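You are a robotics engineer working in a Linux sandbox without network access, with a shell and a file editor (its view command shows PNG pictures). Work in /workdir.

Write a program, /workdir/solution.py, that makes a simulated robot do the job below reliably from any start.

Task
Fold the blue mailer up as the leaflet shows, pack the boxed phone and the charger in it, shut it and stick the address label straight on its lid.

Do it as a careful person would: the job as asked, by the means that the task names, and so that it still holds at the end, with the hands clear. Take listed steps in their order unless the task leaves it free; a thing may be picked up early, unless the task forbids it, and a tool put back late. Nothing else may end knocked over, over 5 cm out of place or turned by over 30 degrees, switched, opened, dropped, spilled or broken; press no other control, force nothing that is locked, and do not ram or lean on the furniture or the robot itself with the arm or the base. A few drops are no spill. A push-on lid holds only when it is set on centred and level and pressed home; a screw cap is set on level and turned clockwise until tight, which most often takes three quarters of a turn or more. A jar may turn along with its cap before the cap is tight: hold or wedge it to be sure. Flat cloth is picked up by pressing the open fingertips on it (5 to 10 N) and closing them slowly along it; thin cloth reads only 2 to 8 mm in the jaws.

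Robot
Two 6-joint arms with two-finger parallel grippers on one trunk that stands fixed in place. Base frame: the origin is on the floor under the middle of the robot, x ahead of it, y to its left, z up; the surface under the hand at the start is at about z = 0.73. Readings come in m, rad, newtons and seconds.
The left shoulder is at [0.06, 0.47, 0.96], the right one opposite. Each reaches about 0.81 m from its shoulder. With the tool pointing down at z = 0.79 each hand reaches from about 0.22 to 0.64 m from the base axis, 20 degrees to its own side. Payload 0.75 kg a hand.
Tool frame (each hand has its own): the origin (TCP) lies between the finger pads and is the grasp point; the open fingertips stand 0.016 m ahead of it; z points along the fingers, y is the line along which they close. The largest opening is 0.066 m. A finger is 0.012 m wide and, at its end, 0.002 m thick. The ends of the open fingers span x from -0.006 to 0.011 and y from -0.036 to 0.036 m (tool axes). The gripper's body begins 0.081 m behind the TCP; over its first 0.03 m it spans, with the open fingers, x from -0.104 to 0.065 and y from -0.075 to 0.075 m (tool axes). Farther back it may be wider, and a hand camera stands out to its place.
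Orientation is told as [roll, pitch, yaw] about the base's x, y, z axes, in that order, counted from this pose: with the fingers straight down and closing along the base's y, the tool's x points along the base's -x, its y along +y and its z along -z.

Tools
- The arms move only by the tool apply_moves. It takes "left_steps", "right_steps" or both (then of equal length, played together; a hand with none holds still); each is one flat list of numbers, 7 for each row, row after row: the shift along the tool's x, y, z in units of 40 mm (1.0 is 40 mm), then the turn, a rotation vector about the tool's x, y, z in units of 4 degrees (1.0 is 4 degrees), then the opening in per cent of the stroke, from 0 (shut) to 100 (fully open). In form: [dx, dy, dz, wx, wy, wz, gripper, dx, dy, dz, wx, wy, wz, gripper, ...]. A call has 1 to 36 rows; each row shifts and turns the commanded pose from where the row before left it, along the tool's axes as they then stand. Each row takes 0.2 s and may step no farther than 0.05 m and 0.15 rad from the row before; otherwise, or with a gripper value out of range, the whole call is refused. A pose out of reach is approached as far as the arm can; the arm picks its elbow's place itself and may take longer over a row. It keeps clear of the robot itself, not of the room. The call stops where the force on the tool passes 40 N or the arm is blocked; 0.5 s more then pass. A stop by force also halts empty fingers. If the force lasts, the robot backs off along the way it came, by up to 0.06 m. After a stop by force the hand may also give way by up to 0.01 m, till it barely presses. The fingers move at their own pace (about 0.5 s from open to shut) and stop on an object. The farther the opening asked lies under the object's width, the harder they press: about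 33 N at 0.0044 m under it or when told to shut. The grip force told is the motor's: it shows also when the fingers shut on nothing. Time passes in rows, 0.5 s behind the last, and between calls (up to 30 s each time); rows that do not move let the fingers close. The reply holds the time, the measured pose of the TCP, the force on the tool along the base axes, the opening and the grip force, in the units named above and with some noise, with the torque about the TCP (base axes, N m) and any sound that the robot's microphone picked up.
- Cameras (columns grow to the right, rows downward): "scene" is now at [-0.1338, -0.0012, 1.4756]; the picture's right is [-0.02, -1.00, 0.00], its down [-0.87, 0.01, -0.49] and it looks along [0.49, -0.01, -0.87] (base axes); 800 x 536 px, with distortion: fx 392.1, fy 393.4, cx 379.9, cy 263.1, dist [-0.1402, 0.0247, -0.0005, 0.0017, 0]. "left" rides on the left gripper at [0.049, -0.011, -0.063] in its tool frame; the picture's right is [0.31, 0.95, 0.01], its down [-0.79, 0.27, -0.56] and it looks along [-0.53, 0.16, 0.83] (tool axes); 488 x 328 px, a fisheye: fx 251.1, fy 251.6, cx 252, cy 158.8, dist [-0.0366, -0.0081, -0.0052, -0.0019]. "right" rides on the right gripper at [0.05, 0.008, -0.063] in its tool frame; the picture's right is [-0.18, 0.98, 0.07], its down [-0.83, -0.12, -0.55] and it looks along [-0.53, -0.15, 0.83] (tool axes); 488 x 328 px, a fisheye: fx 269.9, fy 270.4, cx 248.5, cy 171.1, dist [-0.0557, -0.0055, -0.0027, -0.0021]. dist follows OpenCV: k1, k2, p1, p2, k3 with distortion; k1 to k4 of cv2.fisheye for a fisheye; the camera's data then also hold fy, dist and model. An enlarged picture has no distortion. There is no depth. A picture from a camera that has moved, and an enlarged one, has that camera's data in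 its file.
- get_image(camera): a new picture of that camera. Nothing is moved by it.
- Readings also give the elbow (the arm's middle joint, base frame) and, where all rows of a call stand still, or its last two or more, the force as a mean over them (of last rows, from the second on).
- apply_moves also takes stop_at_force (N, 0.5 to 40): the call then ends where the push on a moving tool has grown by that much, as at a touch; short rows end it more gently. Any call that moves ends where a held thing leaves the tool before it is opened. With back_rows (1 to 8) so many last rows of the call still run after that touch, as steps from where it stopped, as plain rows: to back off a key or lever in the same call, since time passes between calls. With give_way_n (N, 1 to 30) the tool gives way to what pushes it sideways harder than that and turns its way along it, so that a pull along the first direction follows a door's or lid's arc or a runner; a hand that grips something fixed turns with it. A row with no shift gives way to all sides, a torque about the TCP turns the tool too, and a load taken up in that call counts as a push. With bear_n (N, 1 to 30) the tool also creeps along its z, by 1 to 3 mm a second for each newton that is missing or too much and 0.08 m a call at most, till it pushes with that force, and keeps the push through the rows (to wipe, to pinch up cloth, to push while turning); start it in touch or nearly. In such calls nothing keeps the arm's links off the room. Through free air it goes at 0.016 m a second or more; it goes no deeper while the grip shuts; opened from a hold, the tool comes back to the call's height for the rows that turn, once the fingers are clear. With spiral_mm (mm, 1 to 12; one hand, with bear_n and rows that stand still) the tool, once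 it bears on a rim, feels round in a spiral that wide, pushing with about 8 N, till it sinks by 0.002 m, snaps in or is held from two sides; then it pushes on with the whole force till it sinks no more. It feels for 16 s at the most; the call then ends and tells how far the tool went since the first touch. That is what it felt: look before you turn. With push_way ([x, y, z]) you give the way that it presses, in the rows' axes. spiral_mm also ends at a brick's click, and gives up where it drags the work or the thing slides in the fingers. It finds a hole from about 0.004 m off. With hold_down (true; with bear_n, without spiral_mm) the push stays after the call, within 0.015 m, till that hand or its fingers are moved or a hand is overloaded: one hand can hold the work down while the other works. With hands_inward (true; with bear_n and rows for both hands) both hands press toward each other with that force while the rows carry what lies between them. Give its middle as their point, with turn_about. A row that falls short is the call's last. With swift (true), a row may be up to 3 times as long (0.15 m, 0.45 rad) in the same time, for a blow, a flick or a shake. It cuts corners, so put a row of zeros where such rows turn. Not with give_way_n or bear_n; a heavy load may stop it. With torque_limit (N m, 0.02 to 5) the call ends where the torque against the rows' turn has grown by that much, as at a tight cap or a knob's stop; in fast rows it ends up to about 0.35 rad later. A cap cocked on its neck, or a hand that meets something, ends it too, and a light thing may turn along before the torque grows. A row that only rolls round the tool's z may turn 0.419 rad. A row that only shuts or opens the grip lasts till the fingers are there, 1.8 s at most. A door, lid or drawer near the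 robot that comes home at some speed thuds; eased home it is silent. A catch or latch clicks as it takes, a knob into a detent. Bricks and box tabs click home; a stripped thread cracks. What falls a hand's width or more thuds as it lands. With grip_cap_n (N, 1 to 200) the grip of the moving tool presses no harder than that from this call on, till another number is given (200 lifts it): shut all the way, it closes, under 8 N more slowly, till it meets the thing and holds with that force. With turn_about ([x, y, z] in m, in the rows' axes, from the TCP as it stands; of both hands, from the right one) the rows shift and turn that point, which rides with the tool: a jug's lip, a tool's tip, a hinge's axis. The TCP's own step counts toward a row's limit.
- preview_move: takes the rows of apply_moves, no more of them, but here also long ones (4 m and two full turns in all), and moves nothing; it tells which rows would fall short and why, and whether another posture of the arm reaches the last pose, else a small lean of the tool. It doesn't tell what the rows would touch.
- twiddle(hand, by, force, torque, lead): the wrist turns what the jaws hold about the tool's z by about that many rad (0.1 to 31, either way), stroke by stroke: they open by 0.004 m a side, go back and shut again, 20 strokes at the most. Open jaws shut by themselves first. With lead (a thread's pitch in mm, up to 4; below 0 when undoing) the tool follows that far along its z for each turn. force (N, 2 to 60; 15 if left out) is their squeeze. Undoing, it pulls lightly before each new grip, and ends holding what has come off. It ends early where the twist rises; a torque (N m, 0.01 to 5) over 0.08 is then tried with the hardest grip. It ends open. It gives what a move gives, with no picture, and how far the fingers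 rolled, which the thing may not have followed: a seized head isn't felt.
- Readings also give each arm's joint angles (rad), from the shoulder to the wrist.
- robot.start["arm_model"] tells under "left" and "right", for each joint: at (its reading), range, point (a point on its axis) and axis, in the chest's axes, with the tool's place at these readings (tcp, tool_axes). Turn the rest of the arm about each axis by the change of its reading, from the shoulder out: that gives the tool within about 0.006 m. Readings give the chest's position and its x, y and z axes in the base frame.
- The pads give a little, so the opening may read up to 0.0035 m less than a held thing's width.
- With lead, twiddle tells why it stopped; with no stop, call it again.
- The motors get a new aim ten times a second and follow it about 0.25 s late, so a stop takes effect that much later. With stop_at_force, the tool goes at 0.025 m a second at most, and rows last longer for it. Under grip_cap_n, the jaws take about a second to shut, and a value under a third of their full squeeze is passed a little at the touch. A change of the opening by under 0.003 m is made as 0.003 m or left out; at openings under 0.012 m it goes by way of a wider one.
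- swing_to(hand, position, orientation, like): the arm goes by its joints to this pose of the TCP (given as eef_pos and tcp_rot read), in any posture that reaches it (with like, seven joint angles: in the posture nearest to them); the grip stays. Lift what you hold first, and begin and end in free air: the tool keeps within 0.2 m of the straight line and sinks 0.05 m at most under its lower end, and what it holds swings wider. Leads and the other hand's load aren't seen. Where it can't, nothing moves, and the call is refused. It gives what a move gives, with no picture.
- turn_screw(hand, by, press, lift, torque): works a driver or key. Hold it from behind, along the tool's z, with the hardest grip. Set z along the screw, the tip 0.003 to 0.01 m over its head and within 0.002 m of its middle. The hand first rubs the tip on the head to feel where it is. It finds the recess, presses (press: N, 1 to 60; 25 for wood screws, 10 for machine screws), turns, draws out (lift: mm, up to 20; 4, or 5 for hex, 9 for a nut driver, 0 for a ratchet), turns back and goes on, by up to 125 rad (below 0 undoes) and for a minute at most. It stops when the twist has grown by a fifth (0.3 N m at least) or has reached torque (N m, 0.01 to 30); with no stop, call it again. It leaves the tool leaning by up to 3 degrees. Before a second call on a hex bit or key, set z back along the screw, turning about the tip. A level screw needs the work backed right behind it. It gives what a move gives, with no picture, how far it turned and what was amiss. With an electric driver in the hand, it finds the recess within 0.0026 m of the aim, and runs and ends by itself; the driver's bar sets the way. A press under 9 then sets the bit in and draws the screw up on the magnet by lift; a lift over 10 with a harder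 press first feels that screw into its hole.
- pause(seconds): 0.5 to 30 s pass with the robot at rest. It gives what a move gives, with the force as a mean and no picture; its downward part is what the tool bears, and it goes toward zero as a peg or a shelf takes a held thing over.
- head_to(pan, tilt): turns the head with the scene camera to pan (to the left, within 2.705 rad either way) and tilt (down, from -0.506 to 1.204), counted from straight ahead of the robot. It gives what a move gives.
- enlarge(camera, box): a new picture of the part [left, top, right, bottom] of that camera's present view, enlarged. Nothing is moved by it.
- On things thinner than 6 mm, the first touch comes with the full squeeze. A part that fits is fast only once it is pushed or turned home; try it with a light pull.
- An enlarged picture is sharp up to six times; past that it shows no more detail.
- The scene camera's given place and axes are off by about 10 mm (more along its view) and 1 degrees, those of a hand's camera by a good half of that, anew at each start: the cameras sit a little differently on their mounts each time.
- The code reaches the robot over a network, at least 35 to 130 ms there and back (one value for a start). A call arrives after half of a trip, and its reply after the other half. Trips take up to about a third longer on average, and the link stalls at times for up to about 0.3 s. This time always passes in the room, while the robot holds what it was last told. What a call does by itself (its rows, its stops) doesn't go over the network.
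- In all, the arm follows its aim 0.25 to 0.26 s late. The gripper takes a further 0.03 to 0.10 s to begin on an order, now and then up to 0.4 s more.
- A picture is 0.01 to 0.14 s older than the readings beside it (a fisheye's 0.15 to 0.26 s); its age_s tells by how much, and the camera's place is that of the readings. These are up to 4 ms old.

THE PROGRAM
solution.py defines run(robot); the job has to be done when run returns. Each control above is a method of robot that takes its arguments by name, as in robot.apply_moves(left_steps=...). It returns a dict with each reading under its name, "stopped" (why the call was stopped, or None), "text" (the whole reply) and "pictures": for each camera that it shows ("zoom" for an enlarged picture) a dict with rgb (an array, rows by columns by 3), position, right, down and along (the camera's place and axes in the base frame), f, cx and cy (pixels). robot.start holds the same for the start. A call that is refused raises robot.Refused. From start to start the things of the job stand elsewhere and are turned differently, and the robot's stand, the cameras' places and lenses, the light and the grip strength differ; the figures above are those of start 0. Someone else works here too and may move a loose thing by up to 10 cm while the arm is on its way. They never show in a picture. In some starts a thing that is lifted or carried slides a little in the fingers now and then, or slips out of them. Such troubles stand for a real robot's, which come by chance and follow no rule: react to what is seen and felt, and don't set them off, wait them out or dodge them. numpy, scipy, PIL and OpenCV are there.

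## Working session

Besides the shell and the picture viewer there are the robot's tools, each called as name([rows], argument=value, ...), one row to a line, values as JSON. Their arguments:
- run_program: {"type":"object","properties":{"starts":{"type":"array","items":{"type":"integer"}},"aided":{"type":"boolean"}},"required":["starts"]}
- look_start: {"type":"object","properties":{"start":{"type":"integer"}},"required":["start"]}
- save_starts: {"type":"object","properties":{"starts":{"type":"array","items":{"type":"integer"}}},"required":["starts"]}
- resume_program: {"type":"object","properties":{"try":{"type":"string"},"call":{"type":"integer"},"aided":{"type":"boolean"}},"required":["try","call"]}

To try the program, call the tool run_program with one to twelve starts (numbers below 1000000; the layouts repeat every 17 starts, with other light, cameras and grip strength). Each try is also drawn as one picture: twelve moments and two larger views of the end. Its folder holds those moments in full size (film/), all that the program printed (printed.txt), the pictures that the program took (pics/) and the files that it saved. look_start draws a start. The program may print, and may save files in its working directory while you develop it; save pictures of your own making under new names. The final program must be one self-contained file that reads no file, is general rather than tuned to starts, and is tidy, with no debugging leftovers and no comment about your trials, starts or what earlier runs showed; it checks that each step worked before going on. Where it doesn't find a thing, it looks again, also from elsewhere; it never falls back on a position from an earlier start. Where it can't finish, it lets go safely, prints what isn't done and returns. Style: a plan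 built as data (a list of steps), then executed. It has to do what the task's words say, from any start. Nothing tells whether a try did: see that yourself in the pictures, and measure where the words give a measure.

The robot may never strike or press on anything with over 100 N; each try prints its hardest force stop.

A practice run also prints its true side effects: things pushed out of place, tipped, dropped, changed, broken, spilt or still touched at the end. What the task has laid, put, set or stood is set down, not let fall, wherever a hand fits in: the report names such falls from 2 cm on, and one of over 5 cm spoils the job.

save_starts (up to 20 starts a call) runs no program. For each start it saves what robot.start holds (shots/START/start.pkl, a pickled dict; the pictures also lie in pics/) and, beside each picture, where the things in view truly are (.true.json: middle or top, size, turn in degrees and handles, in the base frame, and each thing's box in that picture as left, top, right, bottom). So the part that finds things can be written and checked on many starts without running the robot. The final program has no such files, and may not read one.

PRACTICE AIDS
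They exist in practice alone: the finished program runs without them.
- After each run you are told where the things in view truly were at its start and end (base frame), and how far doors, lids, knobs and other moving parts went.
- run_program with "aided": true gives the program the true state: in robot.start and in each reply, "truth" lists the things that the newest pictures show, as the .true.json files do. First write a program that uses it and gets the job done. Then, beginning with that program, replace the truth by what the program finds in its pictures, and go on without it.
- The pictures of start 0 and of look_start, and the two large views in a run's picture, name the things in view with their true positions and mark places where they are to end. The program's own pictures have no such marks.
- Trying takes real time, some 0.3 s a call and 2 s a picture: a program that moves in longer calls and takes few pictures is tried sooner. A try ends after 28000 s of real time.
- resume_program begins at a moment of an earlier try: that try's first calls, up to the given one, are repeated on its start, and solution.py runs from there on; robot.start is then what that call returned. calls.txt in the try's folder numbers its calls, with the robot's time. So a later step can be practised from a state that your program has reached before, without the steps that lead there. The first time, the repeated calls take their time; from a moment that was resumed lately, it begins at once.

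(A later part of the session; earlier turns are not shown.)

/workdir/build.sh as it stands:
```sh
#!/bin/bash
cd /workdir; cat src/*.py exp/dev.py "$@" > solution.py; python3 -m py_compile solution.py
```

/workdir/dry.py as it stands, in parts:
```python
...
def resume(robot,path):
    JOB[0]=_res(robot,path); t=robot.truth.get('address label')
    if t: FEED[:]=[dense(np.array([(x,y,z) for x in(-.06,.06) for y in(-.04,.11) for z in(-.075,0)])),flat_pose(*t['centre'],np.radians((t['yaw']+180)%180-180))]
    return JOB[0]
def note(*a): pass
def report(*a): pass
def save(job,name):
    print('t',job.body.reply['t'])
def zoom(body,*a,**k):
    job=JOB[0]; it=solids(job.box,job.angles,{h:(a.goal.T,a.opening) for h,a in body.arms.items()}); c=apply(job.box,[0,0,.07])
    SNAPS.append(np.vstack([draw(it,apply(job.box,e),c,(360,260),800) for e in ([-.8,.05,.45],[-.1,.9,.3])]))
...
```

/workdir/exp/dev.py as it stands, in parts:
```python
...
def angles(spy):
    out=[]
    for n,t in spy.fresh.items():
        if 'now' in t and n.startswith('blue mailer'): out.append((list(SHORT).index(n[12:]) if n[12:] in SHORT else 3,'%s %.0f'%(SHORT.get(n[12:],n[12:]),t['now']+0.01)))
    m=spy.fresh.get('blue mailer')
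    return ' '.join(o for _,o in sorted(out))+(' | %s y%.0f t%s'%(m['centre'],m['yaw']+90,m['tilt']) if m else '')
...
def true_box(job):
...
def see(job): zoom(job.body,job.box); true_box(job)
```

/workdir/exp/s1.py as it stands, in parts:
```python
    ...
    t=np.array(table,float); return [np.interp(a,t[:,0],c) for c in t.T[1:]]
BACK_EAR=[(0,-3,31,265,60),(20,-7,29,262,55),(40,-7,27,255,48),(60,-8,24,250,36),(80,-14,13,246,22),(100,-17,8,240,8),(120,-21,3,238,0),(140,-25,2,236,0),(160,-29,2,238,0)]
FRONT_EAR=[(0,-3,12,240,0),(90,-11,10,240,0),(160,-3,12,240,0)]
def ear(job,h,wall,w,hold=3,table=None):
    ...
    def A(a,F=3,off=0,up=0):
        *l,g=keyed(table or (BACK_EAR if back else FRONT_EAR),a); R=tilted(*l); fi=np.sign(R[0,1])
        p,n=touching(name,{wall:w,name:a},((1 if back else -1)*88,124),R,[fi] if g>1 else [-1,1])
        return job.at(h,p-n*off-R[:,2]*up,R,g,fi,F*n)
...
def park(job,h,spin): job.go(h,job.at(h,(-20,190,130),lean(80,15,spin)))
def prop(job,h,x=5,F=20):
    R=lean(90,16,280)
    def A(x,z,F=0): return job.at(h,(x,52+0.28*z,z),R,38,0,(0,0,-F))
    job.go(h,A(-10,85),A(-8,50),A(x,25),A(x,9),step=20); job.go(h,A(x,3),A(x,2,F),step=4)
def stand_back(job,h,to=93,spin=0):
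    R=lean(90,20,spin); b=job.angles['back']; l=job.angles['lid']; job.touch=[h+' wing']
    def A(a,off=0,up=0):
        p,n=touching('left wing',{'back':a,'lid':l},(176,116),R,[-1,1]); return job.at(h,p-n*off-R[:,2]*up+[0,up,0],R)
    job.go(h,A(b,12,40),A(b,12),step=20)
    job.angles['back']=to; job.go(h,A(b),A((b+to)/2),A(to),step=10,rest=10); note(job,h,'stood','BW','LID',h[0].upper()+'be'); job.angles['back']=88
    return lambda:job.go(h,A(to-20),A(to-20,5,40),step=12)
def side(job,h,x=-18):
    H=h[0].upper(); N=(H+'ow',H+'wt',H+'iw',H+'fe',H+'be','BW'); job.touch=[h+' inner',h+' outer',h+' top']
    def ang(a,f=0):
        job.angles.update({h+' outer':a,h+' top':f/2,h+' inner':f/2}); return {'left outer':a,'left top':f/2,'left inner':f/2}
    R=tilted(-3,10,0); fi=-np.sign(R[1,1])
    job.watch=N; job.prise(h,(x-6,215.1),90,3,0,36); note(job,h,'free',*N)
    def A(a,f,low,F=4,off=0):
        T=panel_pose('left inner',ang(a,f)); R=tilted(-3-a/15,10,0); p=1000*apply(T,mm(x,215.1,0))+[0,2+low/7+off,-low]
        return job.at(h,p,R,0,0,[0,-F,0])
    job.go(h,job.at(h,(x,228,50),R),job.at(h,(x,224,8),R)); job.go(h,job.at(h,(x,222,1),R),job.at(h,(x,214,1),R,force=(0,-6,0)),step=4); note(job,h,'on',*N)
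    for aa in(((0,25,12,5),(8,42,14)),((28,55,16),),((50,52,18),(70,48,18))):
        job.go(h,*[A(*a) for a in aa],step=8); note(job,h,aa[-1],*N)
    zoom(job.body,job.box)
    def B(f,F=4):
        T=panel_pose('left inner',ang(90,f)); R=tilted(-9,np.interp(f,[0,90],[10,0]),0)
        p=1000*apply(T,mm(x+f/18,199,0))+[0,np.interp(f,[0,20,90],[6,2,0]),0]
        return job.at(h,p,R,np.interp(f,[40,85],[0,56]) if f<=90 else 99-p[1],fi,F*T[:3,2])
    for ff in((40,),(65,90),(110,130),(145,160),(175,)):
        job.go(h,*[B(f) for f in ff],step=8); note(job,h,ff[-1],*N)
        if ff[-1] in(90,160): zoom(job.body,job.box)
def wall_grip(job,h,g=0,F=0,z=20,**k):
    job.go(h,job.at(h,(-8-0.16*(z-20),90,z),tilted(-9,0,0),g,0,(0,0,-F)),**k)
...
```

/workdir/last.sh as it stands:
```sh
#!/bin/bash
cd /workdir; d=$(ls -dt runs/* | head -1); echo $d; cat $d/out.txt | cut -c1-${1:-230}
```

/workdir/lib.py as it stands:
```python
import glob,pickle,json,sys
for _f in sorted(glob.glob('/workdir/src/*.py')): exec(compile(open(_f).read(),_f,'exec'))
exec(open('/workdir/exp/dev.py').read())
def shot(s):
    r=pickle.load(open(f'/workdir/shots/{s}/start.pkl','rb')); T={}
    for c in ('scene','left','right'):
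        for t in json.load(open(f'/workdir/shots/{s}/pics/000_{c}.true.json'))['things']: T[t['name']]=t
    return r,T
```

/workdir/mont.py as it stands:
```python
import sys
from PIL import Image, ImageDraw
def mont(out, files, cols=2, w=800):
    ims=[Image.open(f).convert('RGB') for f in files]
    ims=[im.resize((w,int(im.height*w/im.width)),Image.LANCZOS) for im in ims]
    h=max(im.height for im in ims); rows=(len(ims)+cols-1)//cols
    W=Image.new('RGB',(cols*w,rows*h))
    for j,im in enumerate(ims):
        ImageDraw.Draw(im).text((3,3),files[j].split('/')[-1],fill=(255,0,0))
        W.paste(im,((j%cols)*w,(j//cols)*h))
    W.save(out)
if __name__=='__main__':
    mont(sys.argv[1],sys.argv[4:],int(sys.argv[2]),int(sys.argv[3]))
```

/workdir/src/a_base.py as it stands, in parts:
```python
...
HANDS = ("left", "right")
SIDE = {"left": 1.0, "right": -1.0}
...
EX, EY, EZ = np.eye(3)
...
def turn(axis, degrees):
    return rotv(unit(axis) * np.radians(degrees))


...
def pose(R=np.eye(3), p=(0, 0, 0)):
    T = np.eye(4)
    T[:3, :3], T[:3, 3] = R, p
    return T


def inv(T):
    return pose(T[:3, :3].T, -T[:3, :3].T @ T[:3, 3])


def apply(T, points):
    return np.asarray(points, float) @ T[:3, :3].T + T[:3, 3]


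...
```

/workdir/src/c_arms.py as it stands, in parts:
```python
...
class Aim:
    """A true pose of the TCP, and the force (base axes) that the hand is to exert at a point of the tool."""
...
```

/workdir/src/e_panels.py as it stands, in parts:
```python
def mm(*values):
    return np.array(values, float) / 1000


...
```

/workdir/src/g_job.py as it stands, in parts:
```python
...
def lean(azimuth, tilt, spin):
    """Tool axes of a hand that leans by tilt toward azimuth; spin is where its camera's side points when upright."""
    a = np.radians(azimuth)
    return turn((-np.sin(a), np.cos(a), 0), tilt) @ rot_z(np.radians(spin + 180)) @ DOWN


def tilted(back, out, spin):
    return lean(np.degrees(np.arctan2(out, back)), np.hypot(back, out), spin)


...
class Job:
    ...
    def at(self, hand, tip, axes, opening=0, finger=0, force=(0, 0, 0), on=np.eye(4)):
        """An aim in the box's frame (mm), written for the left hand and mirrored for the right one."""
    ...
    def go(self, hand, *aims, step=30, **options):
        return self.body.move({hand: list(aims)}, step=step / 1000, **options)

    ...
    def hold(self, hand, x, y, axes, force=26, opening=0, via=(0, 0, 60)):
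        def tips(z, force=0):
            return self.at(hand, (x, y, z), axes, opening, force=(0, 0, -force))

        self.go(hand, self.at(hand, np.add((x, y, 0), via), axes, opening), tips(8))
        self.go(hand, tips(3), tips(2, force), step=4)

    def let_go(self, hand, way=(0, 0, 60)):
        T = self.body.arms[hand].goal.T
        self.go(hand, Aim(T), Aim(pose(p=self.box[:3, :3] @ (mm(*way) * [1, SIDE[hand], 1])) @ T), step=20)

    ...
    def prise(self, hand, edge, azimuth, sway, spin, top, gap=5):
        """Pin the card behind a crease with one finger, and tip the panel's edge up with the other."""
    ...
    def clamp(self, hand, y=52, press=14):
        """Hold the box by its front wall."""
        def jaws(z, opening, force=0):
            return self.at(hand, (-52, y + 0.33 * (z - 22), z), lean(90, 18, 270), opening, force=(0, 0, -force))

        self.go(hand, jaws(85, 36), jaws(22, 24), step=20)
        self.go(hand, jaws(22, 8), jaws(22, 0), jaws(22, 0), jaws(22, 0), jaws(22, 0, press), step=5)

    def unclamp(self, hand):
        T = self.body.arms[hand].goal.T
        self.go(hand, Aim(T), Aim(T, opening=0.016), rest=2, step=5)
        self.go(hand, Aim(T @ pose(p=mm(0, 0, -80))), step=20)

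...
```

resume_program(try="031_start8", call=145, aided=true)

```text
start 8: the program ran to its end; ended at 424 s after 36 calls; force stops 0; side effects: post box left side is still touched; post box left inner is still touched; picture: runs/035_start8/film.png
truly, at the start (base frame, m): blue mailer middle [0.338, 0.002, 0.728], turned -83.0 degrees; boxed phone middle [0.522, 0.42, 0.735], turned -39.0 degrees; blue mailer inside top [0.342, 0.002, 0.73], turned -83.0 degrees; charger middle [0.52, 0.267, 0.736], turned -76.0 degrees; address label middle [0.505, -0.302, 0.802], turned -90.0 degrees; blue mailer left inner wall middle [0.315, 0.188, 0.728], turned to -0.0 degrees (shut 90.0, open 0.0); blue mailer left wall top middle [0.319, 0.156, 0.728], turned to -0.0 degrees (shut 90.0, open 0.0); blue mailer left outer wall middle [0.323, 0.124, 0.728], turned to -0.0 degrees (shut 90.0, open 0.0); blue mailer left back ear middle [0.403, 0.123, 0.728], turned to 0.0 degrees (shut 90.0, open 0.0); blue mailer left lid wing middle [0.484, 0.124, 0.728], turned to 0.0 degrees (shut 90.0, open 0.0); blue mailer left front ear middle [0.245, 0.103, 0.728], turned to -0.0 degrees (shut 90.0, open 0.0); blue mailer back wall middle [0.418, 0.012, 0.728], turned to -0.0 degrees (shut 90.0, open 0.0); blue mailer right front ear middle [0.273, -0.12, 0.728], turned to -0.0 degrees (shut 90.0, open 0.0); blue mailer front wall middle [0.258, -0.008, 0.728], turned to 0.0 degrees (shut 90.0, open 0.0); blue mailer right outer wall middle [0.353, -0.12, 0.728], turned to -0.0 degrees (shut 90.0, open 0.0); blue mailer lid middle [0.497, 0.021, 0.728], turned to -0.0 degrees (shut 90.0, open 0.0)
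truly, at the end (base frame, m): blue mailer middle [0.397, 0.009, 0.73], turned -93.0 degrees; boxed phone middle [0.522, 0.42, 0.735], turned -39.0 degrees; blue mailer inside top [0.401, 0.009, 0.731], turned -93.0 degrees; charger middle [0.52, 0.267, 0.736], turned -76.0 degrees; address label middle [0.505, -0.302, 0.802], turned -90.0 degrees; blue mailer left front ear middle [0.37, 0.101, 0.758], turned to 89.9 degrees (shut 90.0, open 0.0); blue mailer left inner wall middle [0.402, 0.097, 0.762], turned to 120.4 degrees (shut 90.0, open 0.0); blue mailer left outer wall middle [0.402, 0.103, 0.758], turned to 90.4 degrees (shut 90.0, open 0.0); blue mailer left wall top middle [0.402, 0.1, 0.789], turned to 59.1 degrees (shut 90.0, open 0.0); blue mailer left back ear middle [0.435, 0.098, 0.759], turned to 89.9 degrees (shut 90.0, open 0.0); blue mailer front wall middle [0.343, 0.013, 0.759], turned to 84.9 degrees (shut 90.0, open 0.0); blue mailer left lid wing middle [0.466, 0.11, 0.837], turned to -0.3 degrees (shut 90.0, open 0.0); blue mailer back wall middle [0.452, 0.007, 0.759], turned to 82.4 degrees (shut 90.0, open 0.0); blue mailer right lid wing middle [0.455, -0.096, 0.839], turned to -1.4 degrees (shut 90.0, open 0.0); blue mailer lid middle [0.46, 0.007, 0.838], turned to 3.3 degrees (shut 90.0, open 0.0); blue mailer right inner wall middle [0.386, -0.178, 0.733], turned to 0.3 degrees (shut 90.0, open 0.0)
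truly, parts that move: blue mailer left inner wall turns from 90 (shut) to 0 (open) degrees: -0 at the start, -0 to 127.8 on the way, 120.4 at the end; blue mailer left wall top turns from 90 (shut) to 0 (open) degrees: -0 at the start, -6.2 to 60.6 on the way, 59.1 at the end; blue mailer left outer wall turns from 90 (shut) to 0 (open) degrees: -0 at the start, -0.1 to 91.1 on the way, 90.4 at the end; blue mailer left back ear turns from 90 (shut) to 0 (open) degrees: 0 at the start, 0 to 119.4 on the way, 89.9 at the end; blue mailer left lid wing turns from 90 (shut) to 0 (open) degrees: 0 at the start, -0.3 to 0 on the way, -0.3 at the end; blue mailer left front ear turns from 90 (shut) to 0 (open) degrees: -0 at the start, -0 to 112.2 on the way, 89.9 at the end; blue mailer back wall turns from 90 (shut) to 0 (open) degrees: -0 at the start, -0 to 82.6 on the way, 82.4 at the end; blue mailer right front ear turns from 90 (shut) to 0 (open) degrees: -0 at the start, -5 to -0 on the way, -5 at the end
```

```bash
cd /workdir && ./last.sh 200; d=$(ls -dt runs/* | head -1); python3 mont.py pics/m.png 2 640 $(ls $d/pics/*zoom.png | tail -2)
```

```text
runs/035_start8
#149 prised [-25 157   2] e[-1.3  2.8  0.4] F[-2  5 15] q5 1.4 g54.4 -0/1/34/97/91/77 [0.384, 0.0, 0.728] y-2 t0
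#152 free [-25 156  72] e[-0.7  1.4  2.1] F[ 4 -4 -2] q5 0.8 g65.9 1/0/12/97/91/77 [0.385, -0.002, 0.728] y-2 t0
#154 on [-20 214   3] e[-2.   0.1  2.3] F[-4 10  4] q5 0.5 g0.0 0/0/13/97/?/77 [0.385, -0.002, 0.728] y-2 t0
#155 (8, 42, 14) [-21 197  42] e[-2.6 -2.   1.5] F[-2  4 -3] q5 0.6 g0.0 5/11/30/97/91/77 [0.385, -0.002, 0.728] y-2 t0
#156 (28, 55, 16) [-20 160  77] e[-2.3 -2.3  3. ] F[ 0  1 -4] q5 0.7 g0.0 20/14/51/97/91/77 [0.385, -0.003, 0.728] y-3 t0
#157 (70, 48, 18) [-20  89  99] e[-2.5 -3.4  3. ] F[-4  6  1] q5 0.8 g0.0 59/12/61/97/91/77 [0.385, -0.003, 0.728] y-3 t0
#159 40 [-20  67  98] e[-3.8 -1.3 -0.4] F[-4  6  2] q5 0.9 g0.0 73/11/59/97/91/77 [0.385, -0.003, 0.728] y-3 t0
#160 90 [-16  51  65] e[-3.2  2.1 -1.6] F[-5  4  2] q5 0.9 g55.4 77/12/94/97/91/77 [0.385, -0.003, 0.728] y-3 t0
#162 130 [-14  49  51] e[-3.  -6.9 12.3] F[-7 -4 14] q5 0.9 g45.0 88/6/108/97/115/80 [0.385, -0.003, 0.728] y-3 t0
#163 160 [-13  56  50] e[ -3.7 -16.   25.5] F[-12  -3  36] q5 0.8 g40.0 91/-5/118/112/119/81 [0.385, -0.003, 0.728] y-3 t0
#165 175 [-13  62  51] e[ -4.6 -19.9  29.7] F[-8 -9 16] q5 0.8 g38.5 91/-6/120/106/117/81 [0.385, -0.003, 0.728] y-3 t0
#166 light [-12  70  48] e[ -4.3 -19.9  28.3] F[-11   3  28] q5 0.8 g39.2 91/2/113/82/89/5 [0.385, -0.003, 0.728] y-3 t0
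#169 alone [-9 89 18] e[-1.1 -1.1 -2.3] F[-1  2  4] q5 0.8 g18.4 90/38/128/82/85/5 [0.388, 0.005, 0.728] y-2 t0
CHECKPOINT rolled call 169 t 395.5
#171 stood [  46 -117  129] e[ 4.  -1.2  2.2] F[ 4  2 -1] q5 0.9 g0.0 82/14/-1 [0.385, 0.001, 0.73] y-4 t1
#171 stood [-10  90  16] e[-1.7  0.  -4. ] F[-1  1  6] q5 0.8 g8.3 90/60/120/82/85/14 [0.385, 0.001, 0.73] y-4 t1
#172 press12 [-10  90  16] e[-1.8  0.2 -4. ] F[ 1 -2 11] q5 0.8 g8.3 90/60/119/83/85/14 [0.384, 0.001, 0.73] y-4 t1
#173 press22 [-10  90  16] e[-2.5  0.3  1. ] F[ 0  1 22] q5 0.8 g8.3 90/61/119/83/85/14 [0.384, 0.001, 0.729] y-4 t1
#174 hard [-10  90  16] e[-2.6  0.1  0.9] F[-3  2 11] q5 0.8 g8.3 90/61/119/83/85/14 [0.384, 0.001, 0.729] y-4 t1
#178 open [-7 90 20] e[0.4 0.3 3. ] F[1 0 1] q5 0.8 g24.5 89/48/112/82/85/3 [0.391, 0.008, 0.728] y-3 t0
#181 side  L tip[-9.8 90.6 19.8] e[0.2 0.6 0.1] F[ 2 -3 15] R tip[   0.4 -198.5  148.5] e[-0.1 -0.2 -1.5] F[3 2 0] FW 85 BW 82 LID 3 Lfe 90 Lbe 90 Low 90 Lwt 59 Liw 120 Lwg -0 Riw 0 Rwg -1 | [0.397, 0
CHECKPOINT side call 181 t 424.2
```

View /workdir/pics/m.png

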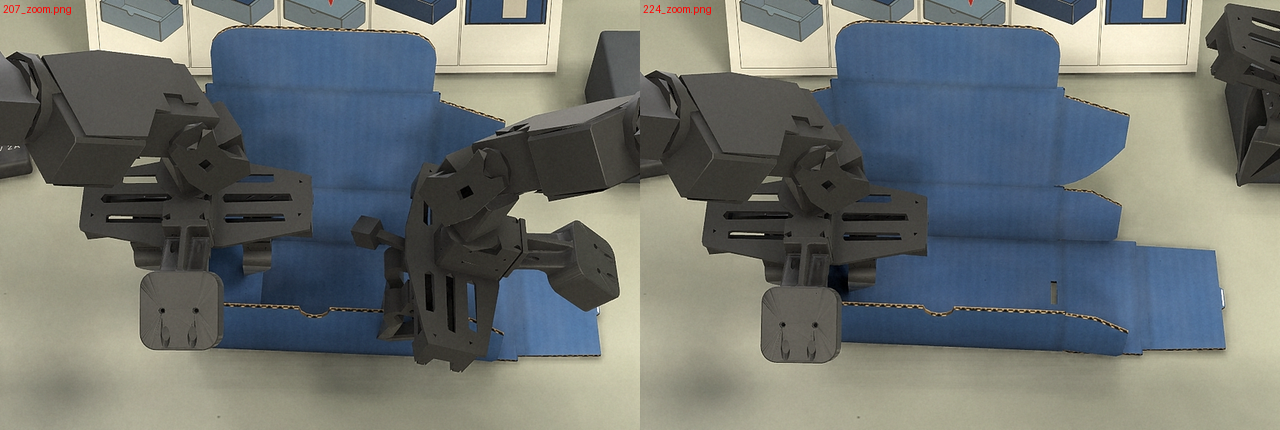

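```bash
cd /workdir
python3 - <<'E'
s=open('exp/s1.py').read()
s=s.replace("(0,-3,31,265,60),(20,-7,29,262,55),(40,-7,27,255,48),(60,-8,24,250,36)","(0,-2,26,265,62),(20,-4,26,262,57),(40,-5,24,255,50),(60,-7,20,250,38)")
s=s.replace("((1 if back else -1)*88,124)","((1 if back else -1)*88,np.interp(a,[20,60],[127,124]))")
a=s.index("def prop"); b=s.index("def stand_back")
s=s[:a]+'''def prop(job,h,x=-3,F=20):
    def A(b,z,F=0): return job.at(h,(x-0.1*z,48+0.28*z,z),tilted(b,16 if b==0 else 10,280 if b==0 else 262),0,0,(0,0,-F))
    job.go(h,job.at(h,(-30,100,100),tilted(-13,10,262)),A(-13,80),A(-13,9),step=20); job.go(h,A(-13,3),A(-13,2,F),step=4); job.angles['back']=70; job.go(h,A(0,2,F),step=6)
    return lambda:job.go(h,A(-13,2,F),A(-13,3),A(-13,80),step=15)
'''+s[b:]
s=s.replace("    job.watch=N; job.prise(h,(x-6,215.1),90,3,0,36); note(job,h,'free',*N)\n","")
s=s.replace("job.at(h,(x,222,1),R),job.at(h,(x,214,1),R,force=(0,-6,0))","job.at(h,(x,222,3),R),job.at(h,(x,213,3),R,force=(0,-3,0))")
s=s.replace("((0,25,12,5),(8,42,14)),((28,55,16),),((50,52,18),(70,48,18))","((8,22,18),(16,38,18)),((32,50,18),),((52,50,18),(72,48,18))")
s+='''def tip_box(job,o,angle=32):
    """o holds; box rolls toward the other side"""
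    A=job.body.arms[o].goal; s=-SIDE[o]; p=mm(0,93.4*s,0); B=job.box; h=HANDS[s<0]
    def X(a): R=turn(EX,-s*a); return B@pose(R,p-R@p)@inv(B)
    def G(a,F):
        T=X(a)@A.T; return Aim(T,(0,0,-F),apply(inv(T)@B,p))
    job.go(o,G(0,0),G(angle/2,4),G(angle,4),step=12,rest=12); note(job,o,'tipped',*[h[0].upper()+k for k in('ow','wt','iw')],'FW','BW')
    job.box=X(angle)@B; job.angles[h+' outer']=angle; zoom(job.body,B); job.box=B; job.angles[h+' outer']=10
    job.go(o,G(angle/2,0),G(0,0),A,step=12)
def ear_grip(job,h):
    def A(z,g,F=0): return job.at(h,(8-0.16*z,89.5,z),tilted(-9,0,0),g,0,(0,0,-F))
    N=('FW','BW',h[0].upper()+'fe',h[0].upper()+'be'); job.touch=['ear']
    job.go(h,job.at(h,(-15,150,100),tilted(-9,5,0),36),A(80,36),A(22,30),step=20); job.go(h,A(22,0),grip={h:0},grip_cap_n=5,rest=6); note(job,h,'light',*N)
    job.go(h,A(6,0,10),step=2,rest=2); note(job,h,'slid',*N); job.angles.update(back=90,front=90)
    job.go(h,A(6,0,10),grip_cap_n=200,rest=3); note(job,h,'hard',*N)
'''
open('exp/s1.py','w').write(s)
E
cat > exp/e20.py <<'E'
def main(robot):
    job=resume(robot,'027_start8/ck_up.pkl'); body=job.body; job.angles.update(back=81.4,front=85,lid=4); job.touch=[]
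    for h,o in (HANDS,HANDS[::-1]):
        park(job,h,260); park(job,o,260); see(job); note(job,o,'parked','BW','LID'); job.touch=[]
        leave=prop(job,o); note(job,o,'prop','BW','LID'); true_box(job)
        ear(job,h,'back',70); park(job,h,240); leave(); job.touch=['front']
        job.clamp(o); true_box(job); ear(job,h,'front',90); park(job,h,240)
        if h=='left': job.touch=['front']; job.unclamp(o)
    job.go(h,job.at(h,(-30,200,130),lean(80,15,120)),job.at(h,(-30,200,130),lean(80,15,0)))
    see(job); report(body,job.box,'ears'); save(job,'ears')
    ear_grip(job,h); job.touch=['front']; job.unclamp(o); park(job,o,240); job.go(o,job.at(o,(-20,280,150),lean(80,15,120)),job.at(o,(-20,280,150),lean(80,15,0))); see(job); report(body,job.box,'grip'); save(job,'grip')
E
python3 dry.py exp/s1.py exp/e20.py | awk '!s[$1$2$3]++'; ./build.sh exp/s1.py exp/e20.py
```

```text
  park:19 l  q6 2.81
  prop:22 r body 10(rrail/right wing)
  ear:12 l fing -1(lfinger-1/left wing) body 10(lcam/left wing)
  ear:15 l fing 0(lfinger-1/left wing) body 12(lrail/left wing)
  ear:15 l hands 9(lcam/cam)
  ear:18 l hands 8(lcam/cam)
  <lambda>:23 r body 10(rrail/right wing)
  prop:22 l fing -2(lfinger+1/left front ear)
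  ear:12 r feed 4(rd405) fing -1(rfinger+1/right wing) body 10(rcam/right wing)
  ear:15 r feed 11(rd405) fing 0(rfinger+1/right wing) body 12(rrail/right wing)
  ear:15 r hands 9(rcam/cam)
  ear:18 r hands 8(rcam/cam)
  <lambda>:23 l fing -3(lfinger+1/left front ear) body 10(lrail/left wing)
  ear:15 r fing 2(rfinger-1/front)
t 396.8999999999998
  ear_grip:69 r fing 2(rfinger+1/right outer)
  ear_grip:70 r fing 2(rfinger+1/right outer) body -10(rcam/right wing)
  main:11 l  q6 2.84
t 419.6999999999997
```

```bash
cd /workdir && sed -i 's/(8-0.16\*z,89.5,z),tilted(-9,0,0)/(13-0.1*z,89.5,z),tilted(-26,0,0)/; s/job.at(h,(-15,150,100),tilted(-9,5,0),36),A(80,36)/job.at(h,(-15,150,100),tilted(-12,2,0),36),A(80,36)/; s/R=tilted(-9,np/R=tilted(-12,np/; s/,tilted(-9,0,0),g,0/,tilted(-12,0,0),g,0/' exp/s1.py; python3 dry.py exp/s1.py exp/e20.py | awk '!s[$1$2$3]++' | tail -5; ./build.sh exp/s1.py exp/e20.py
```

```text
t 396.8999999999998
  ear_grip:69 r fing 2(rfinger+1/right outer)
  ear_grip:70 r fing 2(rfinger+1/right outer) body 5(rcam/right wing)
  main:11 l  q6 2.84
t 419.6999999999997
```

resume_program(try="027_start8", call=107, aided=true)

```text
start 8: the program ran to its end; ended at 427 s after 71 calls; force stops 0; side effects: post box is still touched; post box right back ear is still touched; picture: runs/036_start8/film.png
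truly, at the start (base frame, m): blue mailer middle [0.338, 0.002, 0.728], turned -83.0 degrees; boxed phone middle [0.522, 0.42, 0.735], turned -39.0 degrees; blue mailer inside top [0.342, 0.002, 0.73], turned -83.0 degrees; charger middle [0.52, 0.267, 0.736], turned -76.0 degrees; address label middle [0.505, -0.302, 0.802], turned -90.0 degrees; blue mailer left inner wall middle [0.315, 0.188, 0.728], turned to -0.0 degrees (shut 90.0, open 0.0); blue mailer left wall top middle [0.319, 0.156, 0.728], turned to -0.0 degrees (shut 90.0, open 0.0); blue mailer left outer wall middle [0.323, 0.124, 0.728], turned to -0.0 degrees (shut 90.0, open 0.0); blue mailer left back ear middle [0.403, 0.123, 0.728], turned to 0.0 degrees (shut 90.0, open 0.0); blue mailer left lid wing middle [0.484, 0.124, 0.728], turned to 0.0 degrees (shut 90.0, open 0.0); blue mailer left front ear middle [0.245, 0.103, 0.728], turned to -0.0 degrees (shut 90.0, open 0.0); blue mailer back wall middle [0.418, 0.012, 0.728], turned to -0.0 degrees (shut 90.0, open 0.0); blue mailer right front ear middle [0.273, -0.12, 0.728], turned to -0.0 degrees (shut 90.0, open 0.0); blue mailer front wall middle [0.258, -0.008, 0.728], turned to 0.0 degrees (shut 90.0, open 0.0); blue mailer right outer wall middle [0.353, -0.12, 0.728], turned to -0.0 degrees (shut 90.0, open 0.0); blue mailer lid middle [0.497, 0.021, 0.728], turned to -0.0 degrees (shut 90.0, open 0.0)
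truly, at the end (base frame, m): blue mailer middle [0.371, 0.004, 0.728], turned -86.0 degrees; boxed phone middle [0.522, 0.42, 0.735], turned -39.0 degrees; blue mailer inside top [0.375, 0.005, 0.73], turned -86.0 degrees; charger middle [0.52, 0.267, 0.736], turned -76.0 degrees; address label middle [0.505, -0.302, 0.802], turned -90.0 degrees; blue mailer right front ear middle [0.347, -0.088, 0.758], turned to 89.7 degrees (shut 90.0, open 0.0); blue mailer right back ear middle [0.407, -0.083, 0.757], turned to 89.4 degrees (shut 90.0, open 0.0); blue mailer right outer wall middle [0.381, -0.118, 0.728], turned to 0.0 degrees (shut 90.0, open 0.0); blue mailer right wall top middle [0.384, -0.151, 0.728], turned to 0.1 degrees (shut 90.0, open 0.0); blue mailer right inner wall middle [0.386, -0.183, 0.728], turned to -0.0 degrees (shut 90.0, open 0.0); blue mailer front wall middle [0.318, 0.0, 0.758], turned to 85.0 degrees (shut 90.0, open 0.0); blue mailer back wall middle [0.423, 0.008, 0.758], turned to 89.8 degrees (shut 90.0, open 0.0); blue mailer right lid wing middle [0.428, -0.095, 0.837], turned to 0.3 degrees (shut 90.0, open 0.0); blue mailer lid middle [0.42, 0.008, 0.837], turned to 3.1 degrees (shut 90.0, open 0.0); blue mailer left back ear middle [0.393, 0.096, 0.757], turned to 89.3 degrees (shut 90.0, open 0.0); blue mailer left front ear middle [0.332, 0.096, 0.758], turned to 78.5 degrees (shut 90.0, open 0.0)
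truly, parts that move: blue mailer left inner wall turns from 90 (shut) to 0 (open) degrees: -0 at the start, -0 to -0 on the way, -0 at the end; blue mailer left wall top turns from 90 (shut) to 0 (open) degrees: -0 at the start, -0 to 0.2 on the way, 0.2 at the end; blue mailer left outer wall turns from 90 (shut) to 0 (open) degrees: -0 at the start, -0 to 0.3 on the way, 0.2 at the end; blue mailer left back ear turns from 90 (shut) to 0 (open) degrees: 0 at the start, -1.3 to 157.1 on the way, 89.3 at the end; blue mailer left lid wing turns from 90 (shut) to 0 (open) degrees: 0 at the start, -0.2 to 23.4 on the way, 1.6 at the end; blue mailer left front ear turns from 90 (shut) to 0 (open) degrees: -0 at the start, -5 to 171 on the way, 78.5 at the end; blue mailer back wall turns from 90 (shut) to 0 (open) degrees: -0 at the start, -0 to 89.8 on the way, 89.8 at the end; blue mailer right front ear turns from 90 (shut) to 0 (open) degrees: -0 at the start, -5 to 169.6 on the way, 89.7 at the end
```

```bash
cd /workdir && ./last.sh 200 | grep -v -E '^#[0-9]+ (at|40|120|145) '; d=$(ls -dt runs/* | head -1); python3 mont.py pics/m.png 2 640 $(ls $d/pics/*zoom.png | tail -2)
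```

```text
runs/036_start8
#110 parked [ -18 -190  131] e[1.3 0.4 0.5] F[ 3  3 -2] q5 0.9 g0.0 81/4 [0.371, 0.001, 0.728] y3 t0
#113 prop [ -2 -50   2] e[ 1.1 -1.7 -0.2] F[-2 -5 20] q5 0.7 g0.0 74/4 [0.371, 0.001, 0.728] y3 t0
#116 80 [ 32 106  49] e[-2.8 -2.   2.9] F[-4  5  2] q5 0.5 g21.6 76/85/74 [0.371, 0.001, 0.728] y3 t0
#120 168 [55 59 41] e[1.2 1.6 2.1] F[-3  7  2] q5 0.7 g0.0 156/85/64 [0.371, 0.001, 0.728] y3 t0
#123 free [ 18 110  92] e[1.7 1.4 0.7] F[ 3 -5 -2] q5 0.6 g7.9 90/85/64 [0.371, 0.001, 0.728] y3 t0
#130 80 [-19 108  41] e[1.1 0.2 3.3] F[-3  7  2] q5 0.5 g0.0 71/90/64 [0.371, 0.002, 0.728] y3 t0
#133 168 [-36  59  39] e[-3.2 -0.2  0.9] F[-2  5  3] q5 0.7 g0.0 171/89/65 [0.371, 0.002, 0.728] y3 t0
#135 free [-21 113  83] e[1.5 0.4 1.4] F[ 3 -4 -3] q5 0.6 g0.0 98/89/64 [0.371, 0.002, 0.728] y3 t0
#141 parked [-20 192 131] e[-0.7  1.   1.3] F[ 3 -3 -1] q5 0.8 g0.0 64/3 [0.37, 0.002, 0.728] y3 t0
#144 prop [-3 51  3] e[0.2 2.9 1.2] F[-3  5 20] q5 0.6 g0.0 65/2 [0.37, 0.002, 0.728] y3 t0
#147 80 [  32 -106   48] e[-2.2  1.4  1.5] F[ 0 -1 -2] q5 0.4 g22.3 77/85/71 [0.369, 0.002, 0.728] y3 t0
#151 168 [ 57 -58  40] e[ 3.3 -1.   1.1] F[-4 -6  2] q5 0.6 g0.0 161/85/62 [0.369, 0.002, 0.728] y3 t0
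#154 free [  16 -107   90] e[-0.1  1.  -0.6] F[ 4  3 -1] q5 0.6 g7.9 93/85/63 [0.369, 0.002, 0.728] y3 t0
#161 80 [ -22 -105   39] e[-1.6  2.7  1.1] F[-3 -5  1] q5 0.5 g0.0 76/90/64 [0.369, 0.002, 0.728] y3 t0
#164 168 [-35 -58  38] e[-2.6  1.4  0.2] F[-2 -4  2] q5 0.7 g0.0 168/90/64 [0.369, 0.002, 0.728] y3 t0
#166 free [ -23 -111   80] e[-1.2  1.4 -1.4] F[ 3  4 -2] q5 0.6 g0.0 97/90/64 [0.369, 0.002, 0.728] y3 t0
#169 ears  L tip[-50.6  52.9  23.5] e[ 0.6 -1.   2.1] F[ 0  0 17] R tip[ -33.  -198.4  130.1] e[-0.7  1.5 -0. ] F[ 5  2 -1] FW 90 BW 64 LID 3 Lfe 78 Lbe 89 Low 0 Lwt 0 Liw 0 Lwg 2 Rfe 97 Rwt 0 Riw 0 |
CHECKPOINT ears call 169 t 401.6
#171 light [ 12 -88  22] e[1.  1.9 0.3] F[-2 -2  1] q5 0.6 g2.5 90/64/92/92 [0.369, 0.002, 0.728] y3 t0
#172 slid [  8 -89   3] e[-4.   0.9 -3. ] F[-7 -2 12] q5 0.6 g2.9 90/90/90/89 [0.37, 0.003, 0.728] y4 t0
#173 hard [  9 -88   3] e[-3.5  1.1 -3.1] F[-7 -2 12] q5 0.6 g1.8 90/90/90/89 [0.371, 0.004, 0.728] y4 t0
#178 grip  L tip[-20.6 279.2 151. ] e[-0.9  0.7  1. ] F[ 2 -2 -1] R tip[  3.5 -89.8   1.8] e[-2.8  1.7 -3.3] F[-3  0 12] FW 85 BW 90 LID 3 Lfe 79 Lbe 89 Rfe 90 Rbe 89 Row 0 Rwt 0 Riw 0 Rwg 0 | [0.371,
CHECKPOINT grip call 178 t 427.0
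```

View /workdir/pics/m.png

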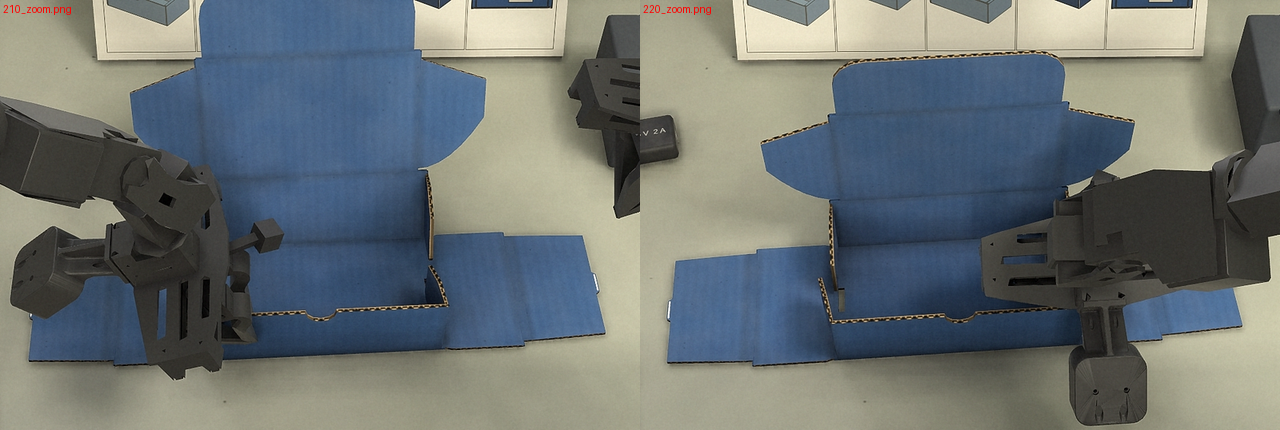

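```bash
cd /workdir && cat > exp/e22.py <<'E'
def main(robot):
    job=resume(robot,'036_start8/ck_grip.pkl'); body=job.body; h,o=HANDS; N=('Low','Lwt','Liw','BW','FW','LID')
    job.touch=['outer','ear']
    job.hold(h,-20,145,tilted(-4,14,0),14)
    tip_box(job,o); job.let_go(h,(0,20,70)); note(job,h,'creased',*N); true_box(job); save(job,'creased')
    side(job,h); job.touch+=['ear']
    wall_grip(job,h,0,0,step=3,rest=5,grip_cap_n=7); note(job,h,'light',*N); save(job,'rolled')
    wall_grip(job,h,0,14,12,step=3,rest=2); note(job,h,'slide',*N)
    wall_grip(job,h,0,12,12,step=3,rest=4,grip_cap_n=200); note(job,h,'hard',*N)
    wall_grip(job,h,0,0,14); wall_grip(job,h,24,0,14,rest=3); note(job,h,'open',*N); see(job)
    wall_grip(job,h,24,0,20); wall_grip(job,h,0,0,20,rest=3); wall_grip(job,h,0,12,20)
    report(body,job.box,'side'); save(job,'side')
E
python3 dry.py exp/s1.py exp/e22.py | awk '!s[$1$2$3]++'; ./build.sh exp/s1.py exp/e22.py
```

```text
  hold:55 l fing 3(lfinger-1/left top)
  tip_box:62 r body 6(rcam/flap)
  tip_box:64 r body 7(rcam/lid)
  let_go:59 l fing -3(lfinger-1/left top)
t 443.09999999999997
  side:48 l body 8(lcam/flap)
  side:48 l fing -2(lfinger-1/left front ear) body 6(lcam/left wing)
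  wall_grip:51 l body 4(lcam/left wing)
t 460.6
t 469.90000000000003
```

resume_program(try="036_start8", call=178, aided=true)

```text
start 8: the program ran to its end; ended at 478 s after 28 calls; force stops 5, the hardest at 50 N; side effects: post box is still touched; post box right back ear is still touched; post box left inner is still touched; picture: runs/037_start8/film.png
truly, at the start (base frame, m): blue mailer middle [0.338, 0.002, 0.728], turned -83.0 degrees; boxed phone middle [0.522, 0.42, 0.735], turned -39.0 degrees; blue mailer inside top [0.342, 0.002, 0.73], turned -83.0 degrees; charger middle [0.52, 0.267, 0.736], turned -76.0 degrees; address label middle [0.505, -0.302, 0.802], turned -90.0 degrees; blue mailer left inner wall middle [0.315, 0.188, 0.728], turned to -0.0 degrees (shut 90.0, open 0.0); blue mailer left wall top middle [0.319, 0.156, 0.728], turned to -0.0 degrees (shut 90.0, open 0.0); blue mailer left outer wall middle [0.323, 0.124, 0.728], turned to -0.0 degrees (shut 90.0, open 0.0); blue mailer left back ear middle [0.403, 0.123, 0.728], turned to 0.0 degrees (shut 90.0, open 0.0); blue mailer left lid wing middle [0.484, 0.124, 0.728], turned to 0.0 degrees (shut 90.0, open 0.0); blue mailer left front ear middle [0.245, 0.103, 0.728], turned to -0.0 degrees (shut 90.0, open 0.0); blue mailer back wall middle [0.418, 0.012, 0.728], turned to -0.0 degrees (shut 90.0, open 0.0); blue mailer right front ear middle [0.273, -0.12, 0.728], turned to -0.0 degrees (shut 90.0, open 0.0); blue mailer front wall middle [0.258, -0.008, 0.728], turned to 0.0 degrees (shut 90.0, open 0.0); blue mailer right outer wall middle [0.353, -0.12, 0.728], turned to -0.0 degrees (shut 90.0, open 0.0); blue mailer lid middle [0.497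, 0.021, 0.728], turned to -0.0 degrees (shut 90.0, open 0.0)
truly, at the end (base frame, m): blue mailer middle [0.386, -0.013, 0.728], turned -87.0 degrees; boxed phone middle [0.522, 0.42, 0.735], turned -39.0 degrees; blue mailer inside top [0.39, -0.012, 0.73], turned -87.0 degrees; charger middle [0.52, 0.267, 0.736], turned -76.0 degrees; address label middle [0.505, -0.302, 0.802], turned -90.0 degrees; blue mailer left wall top middle [0.382, 0.076, 0.787], turned to 91.6 degrees (shut 90.0, open 0.0); blue mailer right front ear middle [0.359, -0.102, 0.758], turned to 95.3 degrees (shut 90.0, open 0.0); blue mailer left inner wall middle [0.383, 0.045, 0.783], turned to 5.9 degrees (shut 90.0, open 0.0); blue mailer right back ear middle [0.419, -0.099, 0.757], turned to 95.0 degrees (shut 90.0, open 0.0); blue mailer right outer wall middle [0.392, -0.136, 0.728], turned to 0.0 degrees (shut 90.0, open 0.0); blue mailer left outer wall middle [0.381, 0.08, 0.758], turned to 90.5 degrees (shut 90.0, open 0.0); blue mailer left front ear middle [0.35, 0.072, 0.758], turned to 98.7 degrees (shut 90.0, open 0.0); blue mailer left back ear middle [0.411, 0.077, 0.757], turned to 92.9 degrees (shut 90.0, open 0.0); blue mailer right wall top middle [0.393, -0.168, 0.728], turned to 0.1 degrees (shut 90.0, open 0.0); blue mailer left lid wing middle [0.43, 0.093, 0.837], turned to 1.6 degrees (shut 90.0, open 0.0); blue mailer front wall middle [0.332, -0.015, 0.758], turned to 85.3 degrees (shut 90.0, open 0.0)
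truly, parts that move: blue mailer left inner wall turns from 90 (shut) to 0 (open) degrees: -0 at the start, -1.6 to 17.3 on the way, 5.9 at the end; blue mailer left wall top turns from 90 (shut) to 0 (open) degrees: -0 at the start, -0 to 96.2 on the way, 91.6 at the end; blue mailer left outer wall turns from 90 (shut) to 0 (open) degrees: -0 at the start, -0 to 91.1 on the way, 90.5 at the end; blue mailer left back ear turns from 90 (shut) to 0 (open) degrees: 0 at the start, -1.3 to 157.1 on the way, 92.9 at the end; blue mailer left lid wing turns from 90 (shut) to 0 (open) degrees: 0 at the start, -0.2 to 23.4 on the way, 1.6 at the end; blue mailer left front ear turns from 90 (shut) to 0 (open) degrees: -0 at the start, -5 to 171 on the way, 98.7 at the end; blue mailer back wall turns from 90 (shut) to 0 (open) degrees: -0 at the start, -0 to 90 on the way, 90 at the end; blue mailer right front ear turns from 90 (shut) to 0 (open) degrees: -0 at the start, -5 to 169.6 on the way, 95.3 at the end
```

```bash
cd /workdir && ./last.sh 200; d=$(ls -dt runs/* | head -1); python3 mont.py pics/m.png 3 520 $(ls $d/pics/*zoom.png | tail -5)
```

```text
runs/037_start8
#181 tipped [-7 90 -9] e[-6.7 -3.  -8.6] F[-4 -5  1] q5 1.5 g1.8 31/1/0/84/89 [0.371, 0.017, 0.776] y4 t31
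#184 creased [-20 167  73] e[1.7 1.8 0.9] F[ 3 -4 -3] q5 0.5 g0.0 6/1/0/90/84/3 [0.372, 0.004, 0.728] y5 t0
CHECKPOINT creased call 184 t 443.6
#186 on [-19 217   4] e[-0.6  3.9  0.6] F[-5 10  3] q5 0.4 g0.0 6/0/0/?/?/90 [0.372, 0.004, 0.728] y5 t0
#187 (16, 38, 18) [-18 193  51] e[ 0.3 -1.6  3. ] F[-1  5 -1] q5 0.5 g0.0 10/25/17/?/?/90 [0.373, 0.003, 0.728] y5 t0
#188 (32, 50, 18) [-18 159  80] e[ 0.4 -1.8  4.1] F[-1  2 -2] q5 0.6 g0.0 24/41/17/79/?/90 [0.373, 0.003, 0.728] y5 t0
#189 (72, 48, 18) [-19  85  98] e[-1.2 -3.4  2.5] F[-3  6  1] q5 0.7 g0.0 62/53/15/84/89/90 [0.373, 0.003, 0.728] y5 t0
#191 40 [-18  68  98] e[-2.4 -0.2  0.1] F[-3  6  1] q5 0.8 g0.0 75/50/14/87/89/90 [0.373, 0.003, 0.728] y5 t0
#192 90 [-16  50  65] e[-2.9  1.  -1.2] F[-3  5  1] q5 0.9 g56.2 83/79/16/90/90/90 [0.373, 0.003, 0.728] y5 t0
#194 130 [-14  46  61] e[-3.7 -9.5 22.7] F[-11   0  36] q5 0.8 g44.3 91/80/12/96/91/90 [0.373, 0.003, 0.728] y5 t0
   STOP 195 stopped in row 2 (left hand): the force on the tool passed its limit at 50 N (the readings are from after the stop); the commanded pose is now the measured one
#195 160 [-17  69  60] e[0. 0. 0.] F[-1  4  6] q5 0.9 g40.7 91/80/12/96/101/90 [0.373, 0.003, 0.728] y5 t0
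   STOP 197 stopped in row 6 (left hand): the force on the tool passed its limit at 49 N (the readings are from after the stop); the commanded pose is now the measured one
#197 175 [-9 73 60] e[0. 0. 0.] F[0 3 3] q5 0.8 g18.4 91/84/11/98/95/89 [0.38, -0.005, 0.728] y3 t0
#198 light [-5 74 61] e[  2.9 -16.1  41.1] F[-9 12 33] q5 0.8 g14.0 91/87/10/89/84/3 [0.38, -0.005, 0.728] y3 t0
CHECKPOINT rolled call 198 t 465.4
   STOP 199 stopped in row 3 (left hand): the force on the tool passed its limit at 47 N (the readings are from after the stop); the commanded pose is now the measured one
#199 slide [-7 74 61] e[0. 0. 0.] F[-2  3  8] q5 0.8 g13.7 91/87/10/89/84/3 [0.381, -0.005, 0.728] y3 t0
   STOP 200 stopped in row 19 (left hand): the force on the tool passed its limit at 50 N (the readings are from after the stop); the commanded pose is now the measured one
#200 hard [ 6 72 60] e[0. 0. 0.] F[-2  7 31] q5 0.7 g0.0 91/91/10/89/84/3 [0.381, -0.007, 0.728] y3 t0
#202 open [ 3 68 63] e[ 10.4 -21.5  48.7] F[-1  4 29] q5 0.8 g23.4 83/96/1/89/85/3 [0.381, -0.007, 0.728] y3 t0
   STOP 206 stopped in row 5 (left hand): the force on the tool passed its limit at 49 N (the readings are from after the stop); the commanded pose is now the measured one
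#206 side  L tip[-2.6 72.2 61. ] e[0. 0. 0.] F[-1  0  3] R tip[  7.  -92.    2.5] e[  7.5 -11.9  -2.6] F[-2 -3  7] FW 85 BW 89 LID 3 Lfe 99 Lbe 93 Low 91 Lwt 92 Liw 6 Lwg 2 Rfe 95 Rbe 95 Row 0 Rwt 0 |
CHECKPOINT side call 206 t 477.6
```

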